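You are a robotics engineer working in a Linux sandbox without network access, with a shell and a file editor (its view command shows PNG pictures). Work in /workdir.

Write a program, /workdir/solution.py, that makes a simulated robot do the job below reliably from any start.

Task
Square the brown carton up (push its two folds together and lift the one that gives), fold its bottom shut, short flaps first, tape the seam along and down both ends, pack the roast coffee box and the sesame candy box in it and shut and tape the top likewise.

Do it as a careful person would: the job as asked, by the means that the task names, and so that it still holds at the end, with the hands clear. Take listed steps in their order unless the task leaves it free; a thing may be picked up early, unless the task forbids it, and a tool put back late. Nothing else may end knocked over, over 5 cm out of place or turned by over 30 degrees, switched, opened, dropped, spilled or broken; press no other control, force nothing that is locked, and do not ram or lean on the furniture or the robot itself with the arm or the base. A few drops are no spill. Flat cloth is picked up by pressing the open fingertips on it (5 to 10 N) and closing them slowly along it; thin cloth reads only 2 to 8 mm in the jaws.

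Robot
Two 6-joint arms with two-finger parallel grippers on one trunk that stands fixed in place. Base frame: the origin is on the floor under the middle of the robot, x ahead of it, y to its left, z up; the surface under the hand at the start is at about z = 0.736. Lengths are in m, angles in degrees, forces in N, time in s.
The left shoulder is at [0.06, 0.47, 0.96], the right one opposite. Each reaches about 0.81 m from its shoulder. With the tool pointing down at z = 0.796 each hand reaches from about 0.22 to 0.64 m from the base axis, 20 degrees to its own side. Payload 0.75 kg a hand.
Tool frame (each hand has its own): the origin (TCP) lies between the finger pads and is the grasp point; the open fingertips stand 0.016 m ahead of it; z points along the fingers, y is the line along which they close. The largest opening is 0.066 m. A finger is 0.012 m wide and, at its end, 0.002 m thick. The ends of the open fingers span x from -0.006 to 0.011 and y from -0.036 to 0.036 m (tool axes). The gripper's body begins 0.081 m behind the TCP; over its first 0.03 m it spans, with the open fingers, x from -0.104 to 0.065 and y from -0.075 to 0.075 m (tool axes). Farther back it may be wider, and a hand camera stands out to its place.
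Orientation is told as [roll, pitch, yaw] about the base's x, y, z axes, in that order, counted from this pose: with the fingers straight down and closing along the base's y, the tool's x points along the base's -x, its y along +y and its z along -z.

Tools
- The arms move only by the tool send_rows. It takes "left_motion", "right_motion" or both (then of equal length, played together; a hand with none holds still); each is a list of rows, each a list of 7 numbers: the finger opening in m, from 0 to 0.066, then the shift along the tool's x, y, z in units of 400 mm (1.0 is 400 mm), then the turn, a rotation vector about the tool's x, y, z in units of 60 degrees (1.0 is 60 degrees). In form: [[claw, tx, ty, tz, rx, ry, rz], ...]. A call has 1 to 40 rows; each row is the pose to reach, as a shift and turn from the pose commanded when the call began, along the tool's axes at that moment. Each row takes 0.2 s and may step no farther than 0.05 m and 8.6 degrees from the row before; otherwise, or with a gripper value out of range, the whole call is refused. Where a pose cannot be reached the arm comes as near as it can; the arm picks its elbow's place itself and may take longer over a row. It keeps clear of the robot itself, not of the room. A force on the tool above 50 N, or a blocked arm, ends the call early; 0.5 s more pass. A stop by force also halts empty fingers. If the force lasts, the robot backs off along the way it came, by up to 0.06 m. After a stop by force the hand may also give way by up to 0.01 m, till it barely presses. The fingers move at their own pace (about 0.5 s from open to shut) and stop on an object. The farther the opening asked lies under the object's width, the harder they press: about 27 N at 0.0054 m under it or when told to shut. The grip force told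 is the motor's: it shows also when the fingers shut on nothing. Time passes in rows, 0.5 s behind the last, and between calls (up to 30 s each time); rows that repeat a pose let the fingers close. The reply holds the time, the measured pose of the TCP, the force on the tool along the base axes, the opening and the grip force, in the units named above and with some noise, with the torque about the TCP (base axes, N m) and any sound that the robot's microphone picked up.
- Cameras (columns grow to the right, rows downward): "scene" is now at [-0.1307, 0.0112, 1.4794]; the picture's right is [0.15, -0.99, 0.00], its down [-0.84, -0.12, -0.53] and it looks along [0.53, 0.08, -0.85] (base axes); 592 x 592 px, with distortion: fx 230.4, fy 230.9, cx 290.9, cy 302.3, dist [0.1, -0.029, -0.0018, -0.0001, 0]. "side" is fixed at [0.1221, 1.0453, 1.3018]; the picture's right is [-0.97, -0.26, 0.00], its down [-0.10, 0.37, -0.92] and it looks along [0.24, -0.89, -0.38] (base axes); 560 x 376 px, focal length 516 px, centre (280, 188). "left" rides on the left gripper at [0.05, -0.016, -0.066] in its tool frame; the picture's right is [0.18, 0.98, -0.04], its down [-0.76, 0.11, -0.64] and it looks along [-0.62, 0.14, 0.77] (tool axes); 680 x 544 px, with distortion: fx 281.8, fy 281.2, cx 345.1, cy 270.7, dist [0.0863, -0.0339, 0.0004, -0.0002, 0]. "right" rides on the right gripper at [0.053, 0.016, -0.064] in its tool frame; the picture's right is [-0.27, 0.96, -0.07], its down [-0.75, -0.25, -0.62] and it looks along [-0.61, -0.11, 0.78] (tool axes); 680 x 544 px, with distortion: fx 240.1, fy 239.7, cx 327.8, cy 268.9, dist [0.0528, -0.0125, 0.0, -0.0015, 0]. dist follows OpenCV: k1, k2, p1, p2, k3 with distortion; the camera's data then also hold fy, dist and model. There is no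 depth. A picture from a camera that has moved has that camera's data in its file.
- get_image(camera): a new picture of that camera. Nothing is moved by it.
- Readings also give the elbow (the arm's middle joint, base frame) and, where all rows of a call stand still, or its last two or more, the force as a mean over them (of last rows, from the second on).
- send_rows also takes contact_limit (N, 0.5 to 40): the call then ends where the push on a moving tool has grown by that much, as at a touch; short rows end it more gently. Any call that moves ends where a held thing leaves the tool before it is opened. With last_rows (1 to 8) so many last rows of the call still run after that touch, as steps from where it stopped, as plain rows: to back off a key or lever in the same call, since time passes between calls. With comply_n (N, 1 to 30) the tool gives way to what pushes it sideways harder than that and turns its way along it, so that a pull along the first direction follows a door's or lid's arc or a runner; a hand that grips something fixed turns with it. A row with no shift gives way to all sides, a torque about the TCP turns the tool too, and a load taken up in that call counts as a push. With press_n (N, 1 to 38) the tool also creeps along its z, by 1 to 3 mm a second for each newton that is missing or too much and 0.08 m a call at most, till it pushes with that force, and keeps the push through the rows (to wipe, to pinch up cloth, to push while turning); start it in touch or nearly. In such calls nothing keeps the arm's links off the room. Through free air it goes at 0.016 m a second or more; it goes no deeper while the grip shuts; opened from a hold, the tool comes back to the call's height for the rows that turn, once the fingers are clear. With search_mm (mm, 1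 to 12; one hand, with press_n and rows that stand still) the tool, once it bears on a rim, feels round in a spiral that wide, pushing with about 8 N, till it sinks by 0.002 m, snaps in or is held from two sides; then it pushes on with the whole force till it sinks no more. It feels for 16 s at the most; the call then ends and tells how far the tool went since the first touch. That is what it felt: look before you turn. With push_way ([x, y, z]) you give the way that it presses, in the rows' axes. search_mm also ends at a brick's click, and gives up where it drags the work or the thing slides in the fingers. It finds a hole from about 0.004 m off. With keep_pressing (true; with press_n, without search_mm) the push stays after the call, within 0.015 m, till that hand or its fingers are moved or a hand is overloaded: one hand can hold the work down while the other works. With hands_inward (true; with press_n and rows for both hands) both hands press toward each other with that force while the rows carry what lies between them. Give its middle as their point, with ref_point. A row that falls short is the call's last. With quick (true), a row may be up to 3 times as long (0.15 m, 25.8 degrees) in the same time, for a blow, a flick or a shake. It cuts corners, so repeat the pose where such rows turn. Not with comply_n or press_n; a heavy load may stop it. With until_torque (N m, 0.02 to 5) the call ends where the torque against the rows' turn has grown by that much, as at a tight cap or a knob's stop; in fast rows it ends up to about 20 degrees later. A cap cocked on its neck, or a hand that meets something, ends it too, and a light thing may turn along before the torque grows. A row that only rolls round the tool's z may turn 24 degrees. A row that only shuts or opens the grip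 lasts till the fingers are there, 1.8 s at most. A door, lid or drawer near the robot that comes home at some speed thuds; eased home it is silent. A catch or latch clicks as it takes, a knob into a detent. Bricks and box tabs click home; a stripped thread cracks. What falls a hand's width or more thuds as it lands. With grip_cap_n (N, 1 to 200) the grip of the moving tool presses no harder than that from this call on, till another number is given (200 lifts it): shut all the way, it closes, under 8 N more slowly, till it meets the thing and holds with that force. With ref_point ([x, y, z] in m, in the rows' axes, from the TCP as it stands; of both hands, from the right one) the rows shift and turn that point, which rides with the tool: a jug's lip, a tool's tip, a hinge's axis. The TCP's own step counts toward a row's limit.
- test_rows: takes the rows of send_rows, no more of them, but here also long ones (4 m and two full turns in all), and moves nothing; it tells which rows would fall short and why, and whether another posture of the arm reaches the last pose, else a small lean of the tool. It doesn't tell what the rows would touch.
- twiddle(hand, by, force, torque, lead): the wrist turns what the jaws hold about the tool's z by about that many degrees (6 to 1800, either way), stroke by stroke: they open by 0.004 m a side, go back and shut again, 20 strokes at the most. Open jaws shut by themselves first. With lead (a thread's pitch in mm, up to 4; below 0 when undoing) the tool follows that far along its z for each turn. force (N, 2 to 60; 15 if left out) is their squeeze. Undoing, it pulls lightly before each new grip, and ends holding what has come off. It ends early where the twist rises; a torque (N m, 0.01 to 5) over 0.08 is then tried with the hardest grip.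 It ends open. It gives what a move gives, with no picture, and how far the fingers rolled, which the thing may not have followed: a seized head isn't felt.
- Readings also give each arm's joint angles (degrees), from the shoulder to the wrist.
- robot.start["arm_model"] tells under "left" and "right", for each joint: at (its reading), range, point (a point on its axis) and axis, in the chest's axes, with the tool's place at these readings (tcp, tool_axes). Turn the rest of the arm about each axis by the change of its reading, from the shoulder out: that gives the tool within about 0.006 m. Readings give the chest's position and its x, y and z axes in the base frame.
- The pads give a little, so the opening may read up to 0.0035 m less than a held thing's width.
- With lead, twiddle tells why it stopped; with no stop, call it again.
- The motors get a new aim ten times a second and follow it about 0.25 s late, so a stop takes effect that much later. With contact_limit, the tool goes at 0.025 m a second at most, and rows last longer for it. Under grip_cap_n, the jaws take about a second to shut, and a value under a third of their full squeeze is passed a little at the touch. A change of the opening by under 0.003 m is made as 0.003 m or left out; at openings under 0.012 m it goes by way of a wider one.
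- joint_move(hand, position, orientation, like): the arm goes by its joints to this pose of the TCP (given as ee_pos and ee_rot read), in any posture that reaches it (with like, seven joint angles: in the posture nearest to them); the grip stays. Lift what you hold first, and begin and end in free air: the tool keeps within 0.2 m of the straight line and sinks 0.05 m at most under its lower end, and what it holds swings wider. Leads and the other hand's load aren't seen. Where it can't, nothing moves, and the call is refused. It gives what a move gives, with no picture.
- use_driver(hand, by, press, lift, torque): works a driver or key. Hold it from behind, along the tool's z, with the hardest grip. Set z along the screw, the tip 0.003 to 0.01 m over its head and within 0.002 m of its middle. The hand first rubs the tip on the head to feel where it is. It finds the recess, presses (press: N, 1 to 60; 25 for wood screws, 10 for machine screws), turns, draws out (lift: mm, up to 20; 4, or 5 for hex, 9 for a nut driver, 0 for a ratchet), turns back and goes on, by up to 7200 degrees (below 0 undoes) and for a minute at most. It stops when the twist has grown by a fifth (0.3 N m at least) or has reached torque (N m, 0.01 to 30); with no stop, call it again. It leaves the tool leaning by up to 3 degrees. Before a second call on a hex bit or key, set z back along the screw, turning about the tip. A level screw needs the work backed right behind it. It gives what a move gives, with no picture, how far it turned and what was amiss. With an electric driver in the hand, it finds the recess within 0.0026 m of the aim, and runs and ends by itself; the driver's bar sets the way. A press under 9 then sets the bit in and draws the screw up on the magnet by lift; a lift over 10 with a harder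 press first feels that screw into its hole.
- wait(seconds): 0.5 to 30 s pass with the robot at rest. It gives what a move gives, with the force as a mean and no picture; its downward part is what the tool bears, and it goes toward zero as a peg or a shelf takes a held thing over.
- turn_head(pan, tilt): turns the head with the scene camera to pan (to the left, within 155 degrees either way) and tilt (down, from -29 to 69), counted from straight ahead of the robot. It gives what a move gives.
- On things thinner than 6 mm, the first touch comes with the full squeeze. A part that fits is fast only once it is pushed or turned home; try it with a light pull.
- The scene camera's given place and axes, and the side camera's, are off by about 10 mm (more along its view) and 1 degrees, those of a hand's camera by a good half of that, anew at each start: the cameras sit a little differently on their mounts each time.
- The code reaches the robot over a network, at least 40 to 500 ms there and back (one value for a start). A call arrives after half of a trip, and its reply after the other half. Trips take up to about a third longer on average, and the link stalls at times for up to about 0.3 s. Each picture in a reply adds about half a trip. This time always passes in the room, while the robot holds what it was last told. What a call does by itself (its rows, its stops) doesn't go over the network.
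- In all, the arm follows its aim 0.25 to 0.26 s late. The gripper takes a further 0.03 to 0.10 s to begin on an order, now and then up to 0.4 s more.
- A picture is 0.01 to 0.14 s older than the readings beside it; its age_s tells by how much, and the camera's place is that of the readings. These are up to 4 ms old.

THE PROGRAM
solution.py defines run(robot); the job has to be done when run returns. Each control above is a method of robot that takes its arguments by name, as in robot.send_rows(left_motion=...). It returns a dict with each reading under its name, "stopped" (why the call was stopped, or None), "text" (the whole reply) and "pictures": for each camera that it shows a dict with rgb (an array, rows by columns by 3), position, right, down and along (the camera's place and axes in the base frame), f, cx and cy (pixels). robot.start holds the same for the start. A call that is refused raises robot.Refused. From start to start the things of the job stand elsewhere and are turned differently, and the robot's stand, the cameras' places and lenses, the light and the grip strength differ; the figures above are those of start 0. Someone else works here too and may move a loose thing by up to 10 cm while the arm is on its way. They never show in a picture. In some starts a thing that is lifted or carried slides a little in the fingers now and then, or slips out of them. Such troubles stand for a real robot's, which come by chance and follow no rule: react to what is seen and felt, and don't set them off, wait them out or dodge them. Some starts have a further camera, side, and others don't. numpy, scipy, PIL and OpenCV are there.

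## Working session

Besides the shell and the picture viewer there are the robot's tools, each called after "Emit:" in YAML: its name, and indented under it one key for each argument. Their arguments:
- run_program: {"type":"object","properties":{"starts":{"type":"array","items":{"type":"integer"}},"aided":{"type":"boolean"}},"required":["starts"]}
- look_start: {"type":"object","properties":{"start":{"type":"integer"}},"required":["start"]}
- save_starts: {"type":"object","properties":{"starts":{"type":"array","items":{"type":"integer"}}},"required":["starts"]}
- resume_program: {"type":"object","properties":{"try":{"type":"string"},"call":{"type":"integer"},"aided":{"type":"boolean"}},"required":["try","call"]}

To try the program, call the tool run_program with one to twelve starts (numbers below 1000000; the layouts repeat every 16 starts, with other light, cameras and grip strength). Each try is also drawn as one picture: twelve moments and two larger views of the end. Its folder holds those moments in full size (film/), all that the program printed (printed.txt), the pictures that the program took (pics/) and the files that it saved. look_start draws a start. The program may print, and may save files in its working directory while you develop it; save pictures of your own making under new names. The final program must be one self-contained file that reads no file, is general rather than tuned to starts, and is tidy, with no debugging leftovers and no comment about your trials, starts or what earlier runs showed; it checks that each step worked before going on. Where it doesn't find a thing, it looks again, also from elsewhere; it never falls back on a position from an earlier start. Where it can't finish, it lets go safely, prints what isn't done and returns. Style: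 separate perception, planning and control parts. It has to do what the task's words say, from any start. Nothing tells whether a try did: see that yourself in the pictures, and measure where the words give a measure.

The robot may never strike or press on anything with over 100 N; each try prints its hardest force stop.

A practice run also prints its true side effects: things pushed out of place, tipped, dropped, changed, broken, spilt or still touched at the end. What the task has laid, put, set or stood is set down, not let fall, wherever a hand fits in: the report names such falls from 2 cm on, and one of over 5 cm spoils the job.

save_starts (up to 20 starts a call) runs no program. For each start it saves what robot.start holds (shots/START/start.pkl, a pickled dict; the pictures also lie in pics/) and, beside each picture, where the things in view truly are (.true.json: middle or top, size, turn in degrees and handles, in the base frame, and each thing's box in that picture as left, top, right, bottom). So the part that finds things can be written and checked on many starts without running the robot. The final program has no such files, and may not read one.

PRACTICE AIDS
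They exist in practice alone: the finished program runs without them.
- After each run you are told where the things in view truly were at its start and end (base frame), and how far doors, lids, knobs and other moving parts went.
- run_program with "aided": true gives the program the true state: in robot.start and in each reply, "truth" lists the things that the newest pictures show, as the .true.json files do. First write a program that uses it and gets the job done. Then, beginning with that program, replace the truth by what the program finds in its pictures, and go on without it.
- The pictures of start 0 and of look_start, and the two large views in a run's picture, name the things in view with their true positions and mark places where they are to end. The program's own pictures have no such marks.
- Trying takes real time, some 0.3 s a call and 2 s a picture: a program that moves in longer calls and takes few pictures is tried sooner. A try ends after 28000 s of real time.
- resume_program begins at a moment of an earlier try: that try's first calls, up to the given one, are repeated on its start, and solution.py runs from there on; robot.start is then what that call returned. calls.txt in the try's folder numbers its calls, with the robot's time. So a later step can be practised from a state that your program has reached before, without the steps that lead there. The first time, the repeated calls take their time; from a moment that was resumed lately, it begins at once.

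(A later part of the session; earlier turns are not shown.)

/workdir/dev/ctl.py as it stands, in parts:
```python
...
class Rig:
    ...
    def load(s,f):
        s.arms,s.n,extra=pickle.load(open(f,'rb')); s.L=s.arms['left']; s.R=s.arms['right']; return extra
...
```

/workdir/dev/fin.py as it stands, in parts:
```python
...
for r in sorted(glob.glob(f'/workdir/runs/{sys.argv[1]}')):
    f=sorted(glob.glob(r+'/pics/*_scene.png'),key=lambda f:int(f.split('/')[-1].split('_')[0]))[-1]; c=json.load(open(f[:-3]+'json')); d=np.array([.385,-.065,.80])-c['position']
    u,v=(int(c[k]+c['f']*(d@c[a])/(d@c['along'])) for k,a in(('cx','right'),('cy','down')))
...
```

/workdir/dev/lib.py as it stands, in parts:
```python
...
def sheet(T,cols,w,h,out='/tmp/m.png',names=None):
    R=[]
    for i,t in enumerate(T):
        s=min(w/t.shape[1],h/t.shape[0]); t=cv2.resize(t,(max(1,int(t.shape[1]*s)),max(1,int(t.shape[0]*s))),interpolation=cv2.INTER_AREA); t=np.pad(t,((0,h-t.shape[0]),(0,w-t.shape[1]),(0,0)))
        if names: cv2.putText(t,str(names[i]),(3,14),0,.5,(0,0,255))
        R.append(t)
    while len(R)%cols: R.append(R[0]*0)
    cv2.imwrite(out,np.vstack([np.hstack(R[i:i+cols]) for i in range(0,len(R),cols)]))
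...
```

View /workdir/runs/111_start204/film.png

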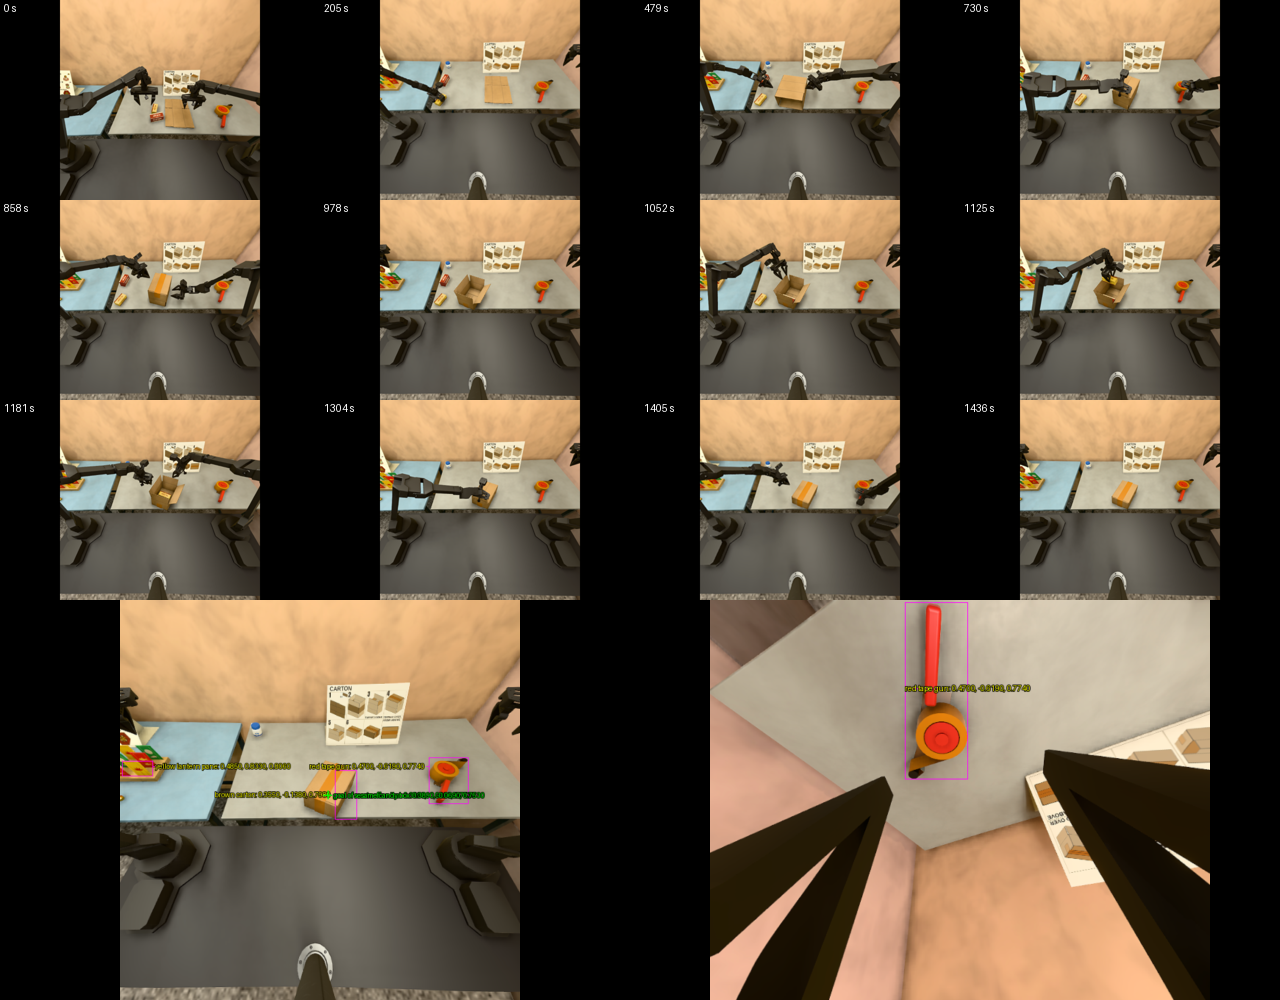

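```bash
cd /workdir; grep -n "^def \|^class \|^# ---\|^# ===" solution.py | cut -c1-110 | awk '{printf "%s | ", $0} END {print ""}' | cut -c1-9000; ls runs/111_start204/pics | grep png | sort -n | tr '\n' ' ' | sed 's/.png//g'
```

```text
13:# ---------------------------------------------------------------------------- | 15:# ---------------------------------------------------------------------------- | 22:def sin(angle): | 26:def cos(angle): | 30:def atan2(y, x): | 34:def acos(value): | 38:def wrap(angle, period=360.0): | 42:def norm(vector): | 46:def unit(vector): | 51:def pose(position=(0, 0, 0), axes=np.eye(3)): | 58:def shift(x=0.0, y=0.0, z=0.0): | 62:def turn_x(angle): | 67:def turn_y(angle): | 72:def turn_z(angle): | 77:def twist(values): | 82:def inverse(matrix): | 87:def apply(matrix, points): | 91:def frame(position, z, x=None, y=None): | 100:def rotation_between(a, b): | 105:def blend(a, b, share): | 110:def heading(matrix): | 114:def read_pose(position, angles): | 118:def told_angles(matrix): | 122:def told_camera(picture): | 127:class Failure(Exception): | 131:class Stopped(Failure): | 135:class FellShort(Stopped): | 139:# ---------------------------------------------------------------------------- | 141:# ---------------------------------------------------------------------------- | 143:class Kinematics: | 235:# ---------------------------------------------------------------------------- | 237:# ---------------------------------------------------------------------------- | 258:def cuboid(low, high): | 262:def cylinder(middle, radius, height, sides=24): | 268:def placed(values): | 273:def nudged(matrix, change): | 279:class Carton: | 327:class Box: | 340:def flat_top(along): | 345:def flat_shape(base): | 355:def flat_bulk(base): | 359:def gun_shape(base):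 | 368:def about_hold(change): | 373:def gun_bulk(base): | 379:def arm_spheres(links, gap): | 393:# ---------------------------------------------------------------------------- | 395:# ---------------------------------------------------------------------------- | 397:def sample(image, pixels, outside=0.0): | 401:class View: | 533:def marked_points(solids, marks): | 540:class Edges: | 551:class Fit: | 561:def soften(misfit, scale): | 566:def settle(views, shape, guess, steps, wanted=lambda view: view.warm): | 587:def fit(views, shape, guess, spread, reach=6.0, settled=False): | 608:class Plan: | 641:def framed_rectangle(length, width, rim): | 649:def card_pixels(view): | 653:def slot_darkness(view, base): | 663:def find_flat_carton(views, bench, height_spread=0.0, last=None): | 677:def fit_carton(views, guess, spread, bench): | 699:def find_carton(views, guesses, spread, bench=None): | 705:def find_gun(views, bench, last=None): | 731:def find_held_gun(views, guess): | 748:def taped_share(view, rim, points): | 757:def box_colour(view, name): | 763:def fit_box(views, colour, guess): | 776:def find_box(views, room, name): | 796:def find_packed(view, carton, name): | 810:def disc(radius): | 815:def distance_from(mask): | 821:def survey_bench(view, bench, things): | 838:class Calibration: | 893:# ---------------------------------------------------------------------------- | 895:# ---------------------------------------------------------------------------- | 901:def padded(items, length): | 905:def steps_between(a, b, stride, turn): | 909:def rows_between(model, start, end): | 919:def follow(model, q, poses, counts=None): | 932:def best_path(model, poses, near): | 939:def cuboid_distances(points, cuboids): | 947:def sphere_distances(points, spheres): | 951:def elbow_room(model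, q): | 958:def filling_spheres(cuboids, tool): | 970:class Room: | 991:class Router: | 1046:def facing(model, eye, target, up): | 1051:def viewpoints(model, target, distances, is_free, count): | 1067:def telling_views(model, candidates, target, count): | 1094:# ---------------------------------------------------------------------------- | 1096:# ---------------------------------------------------------------------------- | 1110:def raised(matrix, height): | 1114:def backed(tool, distance): | 1118:def fingertips(position, z, x): | 1122:def flat_middle(base): | 1126:def flat_edge(base, side, along): | 1132:def at_edge(edge, way, along, outward, out=0.0): | 1137:def at_left_fold(base, out=0.0, height=0.003, lean=44): | 1141:def at_right_fold(base, corner, out=0.0, lean=38): | 1146:def round_right_fold(base, corner, gap): | 1153:def pinching(carton, end, lean, along=0.01, height=0.103): | 1158:def standing_way(carton, goal, bench, lean): | 1169:def leaning(rim, point, far, left, x=-Y): | 1174:def on_flap(angle, radius, off): | 1179:def on_near_flap(rim, angle, radius, gap=0.064): | 1185:def on_far_flap(rim, angle, radius): | 1190:def on_short_flaps(rim): | 1195:def by_corner(rim, angle, lag=0, gap=CARD): | 1201:def by_edge(rim, side, angle): | 1207:def on_right_flap(rim, angle, radius=0.058): | 1212:def on_left_flap(rim, height): | 1216:def astride_seam(rim, height): | 1220:def beside_seam(rim, height): | 1224:def rolling(rim, along, height, tilt): | 1229:def clamping(foot, side, turn, height, out=0.0): | 1236:def box_grip(size, along, tilt, lean): | 1241:def stowed(carton, box, along, height): | 1248:def low_spheres(model, tool): | 1253:class Places: | 1268:def gun_places(model, base, grip, margin): | 1279:def gun_stroke(model, clearances, start, goal): | 1290:def on_gun(model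, base, height): | 1296:def edge_stance(model, room, things, edges): | 1313:def flat_way(start, way, turn): | 1319:def sliding_plan(models, room, things, start, goal): | 1336:def pushing_plan(models, room, things, start, goal): | 1349:def parking_places(room, left_model, places, box, others, one_more=False): | 1374:def relay_places(room, left_model, box, others): | 1387:def box_grasps(model, box, clearances, grips): | 1402:# ---------------------------------------------------------------------------- | 1404:# ---------------------------------------------------------------------------- | 1407:class Move: | 1415:class Cargo: | 1425:class Arm: | 1506:class Rig: | 1661:class Sight: | 1690:# ---------------------------------------------------------------------------- | 1692:# ---------------------------------------------------------------------------- | 1706:def require(condition, complaint): | 1711:def close_to(a, b, distance, angle): | 1715:class Workshop: | 1842:class Job(Workshop): | 2633:def run(robot): | 
000_left 000_right 000_scene 000_side 008_scene 012_left 015_left 019_left 023_left 027_left 030_left 034_left 038_left 043_right 047_right 051_right 054_right 058_right 062_right 066_right 070_right 074_scene 076_scene 078_scene 082_scene 086_scene 087_left 099_scene 102_scene 103_left 120_scene 123_scene 124_left 141_scene 145_scene 163_scene 167_scene 185_scene 189_scene 207_scene 215_scene 218_left 221_left 224_left 228_left 231_left 234_left 237_left 241_left 247_right 250_right 254_right 257_right 260_right 263_right 266_right 270_right 273_scene 275_scene 277_scene 281_scene 283_scene 287_scene 288_left 289_right 305_scene 316_scene 322_scene 326_scene 327_left 328_right 339_scene 343_scene 344_left 345_right 356_scene 359_scene 360_right 395_scene 396_left 411_scene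 434_scene 436_scene 439_scene 440_right 447_scene 450_scene 451_right 492_scene 494_scene 497_right 499_scene 500_right 503_scene 508_scene 512_scene 521_scene 525_scene 526_left 527_right 538_scene 540_scene 544_scene 547_scene 548_left 564_scene 567_left 570_left 573_left 575_scene 579_scene 582_scene 583_left 592_scene 605_scene 608_left 610_scene 613_scene 614_left 632_scene 635_left 638_left 641_left 643_scene 646_scene 647_left 656_scene 669_scene 672_left 676_scene 677_left 678_right 686_scene 689_scene 690_right 724_scene 725_left 740_scene 762_scene 764_scene 767_scene 768_right 775_scene 778_scene 779_right 821_scene 823_scene 826_right 828_scene 829_right 
```

```bash
cd /workdir/dev; ls ../runs/111_start211/pics | grep scene.png | sort -n | tr '\n' ' ' | sed 's/_scene.png//g'; echo; ls ../runs/111_start206/pics | grep scene.png | sort -n | tr '\n' ' ' | sed 's/_scene.png//g'; cat > /tmp/a.py <<'E'
import sys; sys.path.insert(0,'/workdir/dev')
from lib import *
T=[];N=[]
for n in (86,99,102,120,123,141,145,163,167,185,189,207):
    im=cv2.imread(f'/workdir/runs/111_start204/pics/{n:03d}_scene.png'); T.append(cv2.resize(im[190:340,100:400],None,fx=1.4,fy=1.4,interpolation=cv2.INTER_CUBIC)); N.append(str(n))
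sheet(T,3,420,210,names=N)
E
python3 /tmp/a.py
```

```text
000 008 074 076 078 082 085 103 106 125 127 130 147 152 170 175 177 181 183 187 205 216 222 226 239 243 257 260 297 314 337 339 342 350 353 402 404 409 413 418 422 431 436 449 451 454 464 477 482 485 495 508 515 525 528 564 580 602 604 607 615 618 666 668 673 
000 008 073 075 077 081 085 104 107 125 130 149 157 215 217 219 223 225 229 246 257 263 267 280 284 298 301 339 355 379 381 384 392 395 440 442 447 451 456 460 468 473 477 486 490 503 505 509 512 522 535 540 543 553 566 573 583 586 621 637 659 661 664 672 675 720 722 727 
```

View /tmp/m.png

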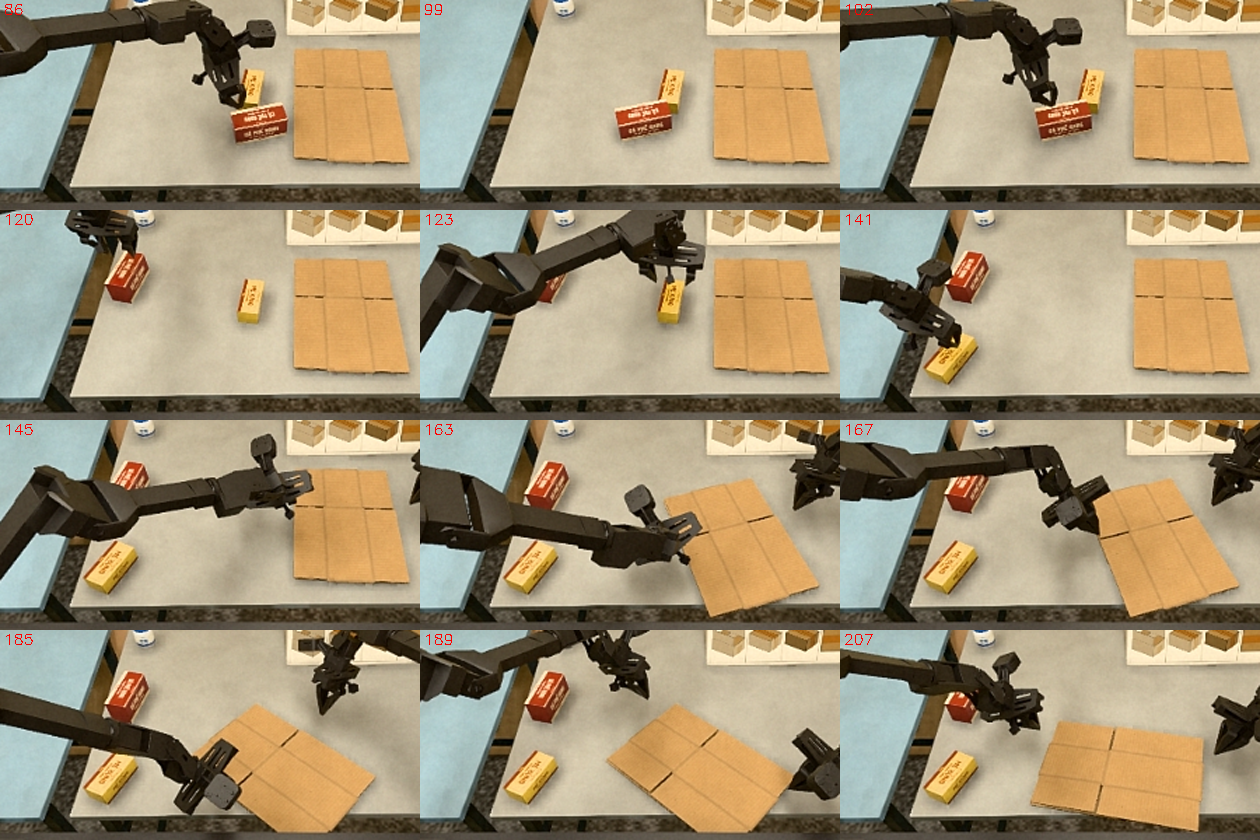

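```bash
cat > /tmp/a.py <<'E'
import sys; sys.path.insert(0,'/workdir/dev')
from lib import *
T=[];N=[]
for s,ns in ((204,(547,564,575,592,613,632,643,656)),(211,(449,451,454,464,477,482,485,495)),(211,(82,85,103,106,125,127,130,147)),(206,(477,486,490,503,583,621,661,727))):
  for n in ns:
    f=f'/workdir/runs/111_start{s}/pics/{n:03d}_scene.png'; c=json.load(open(f[:-3]+'json')); d=np.array([.42,.10,.80])-c['position']
    u,v=(int(c[k]+c['f']*(d@c[a])/(d@c['along'])) for k,a in(('cx','right'),('cy','down'))); k=c['f']/230
    T.append(cv2.imread(f)[v-int(60*k):v+int(55*k),u-int(100*k):u+int(85*k)]); N.append(f'{s}:{n}')
sheet(T,4,300,186,names=N)
E
python3 /tmp/a.py
```

```text
(no output)
```

View /tmp/m.png

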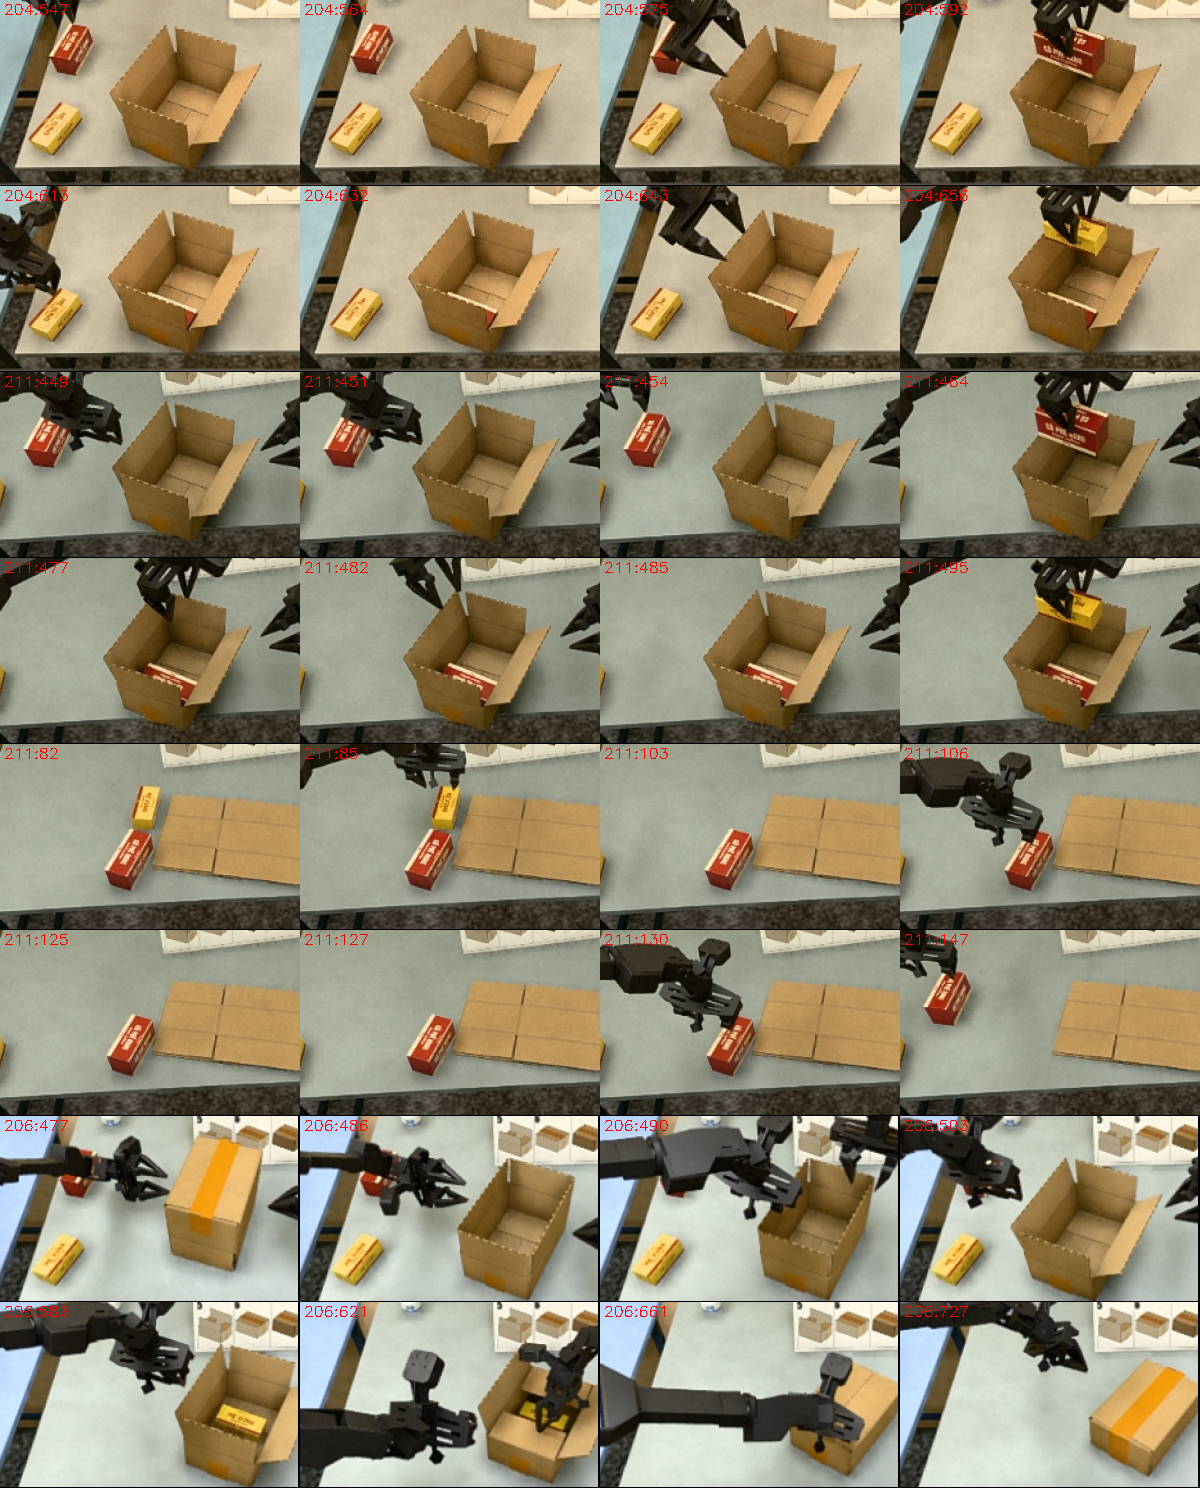

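```bash
cd /workdir; cat src/[a-z]_*.py | cmp - solution.py && echo same
```

```text
same
```

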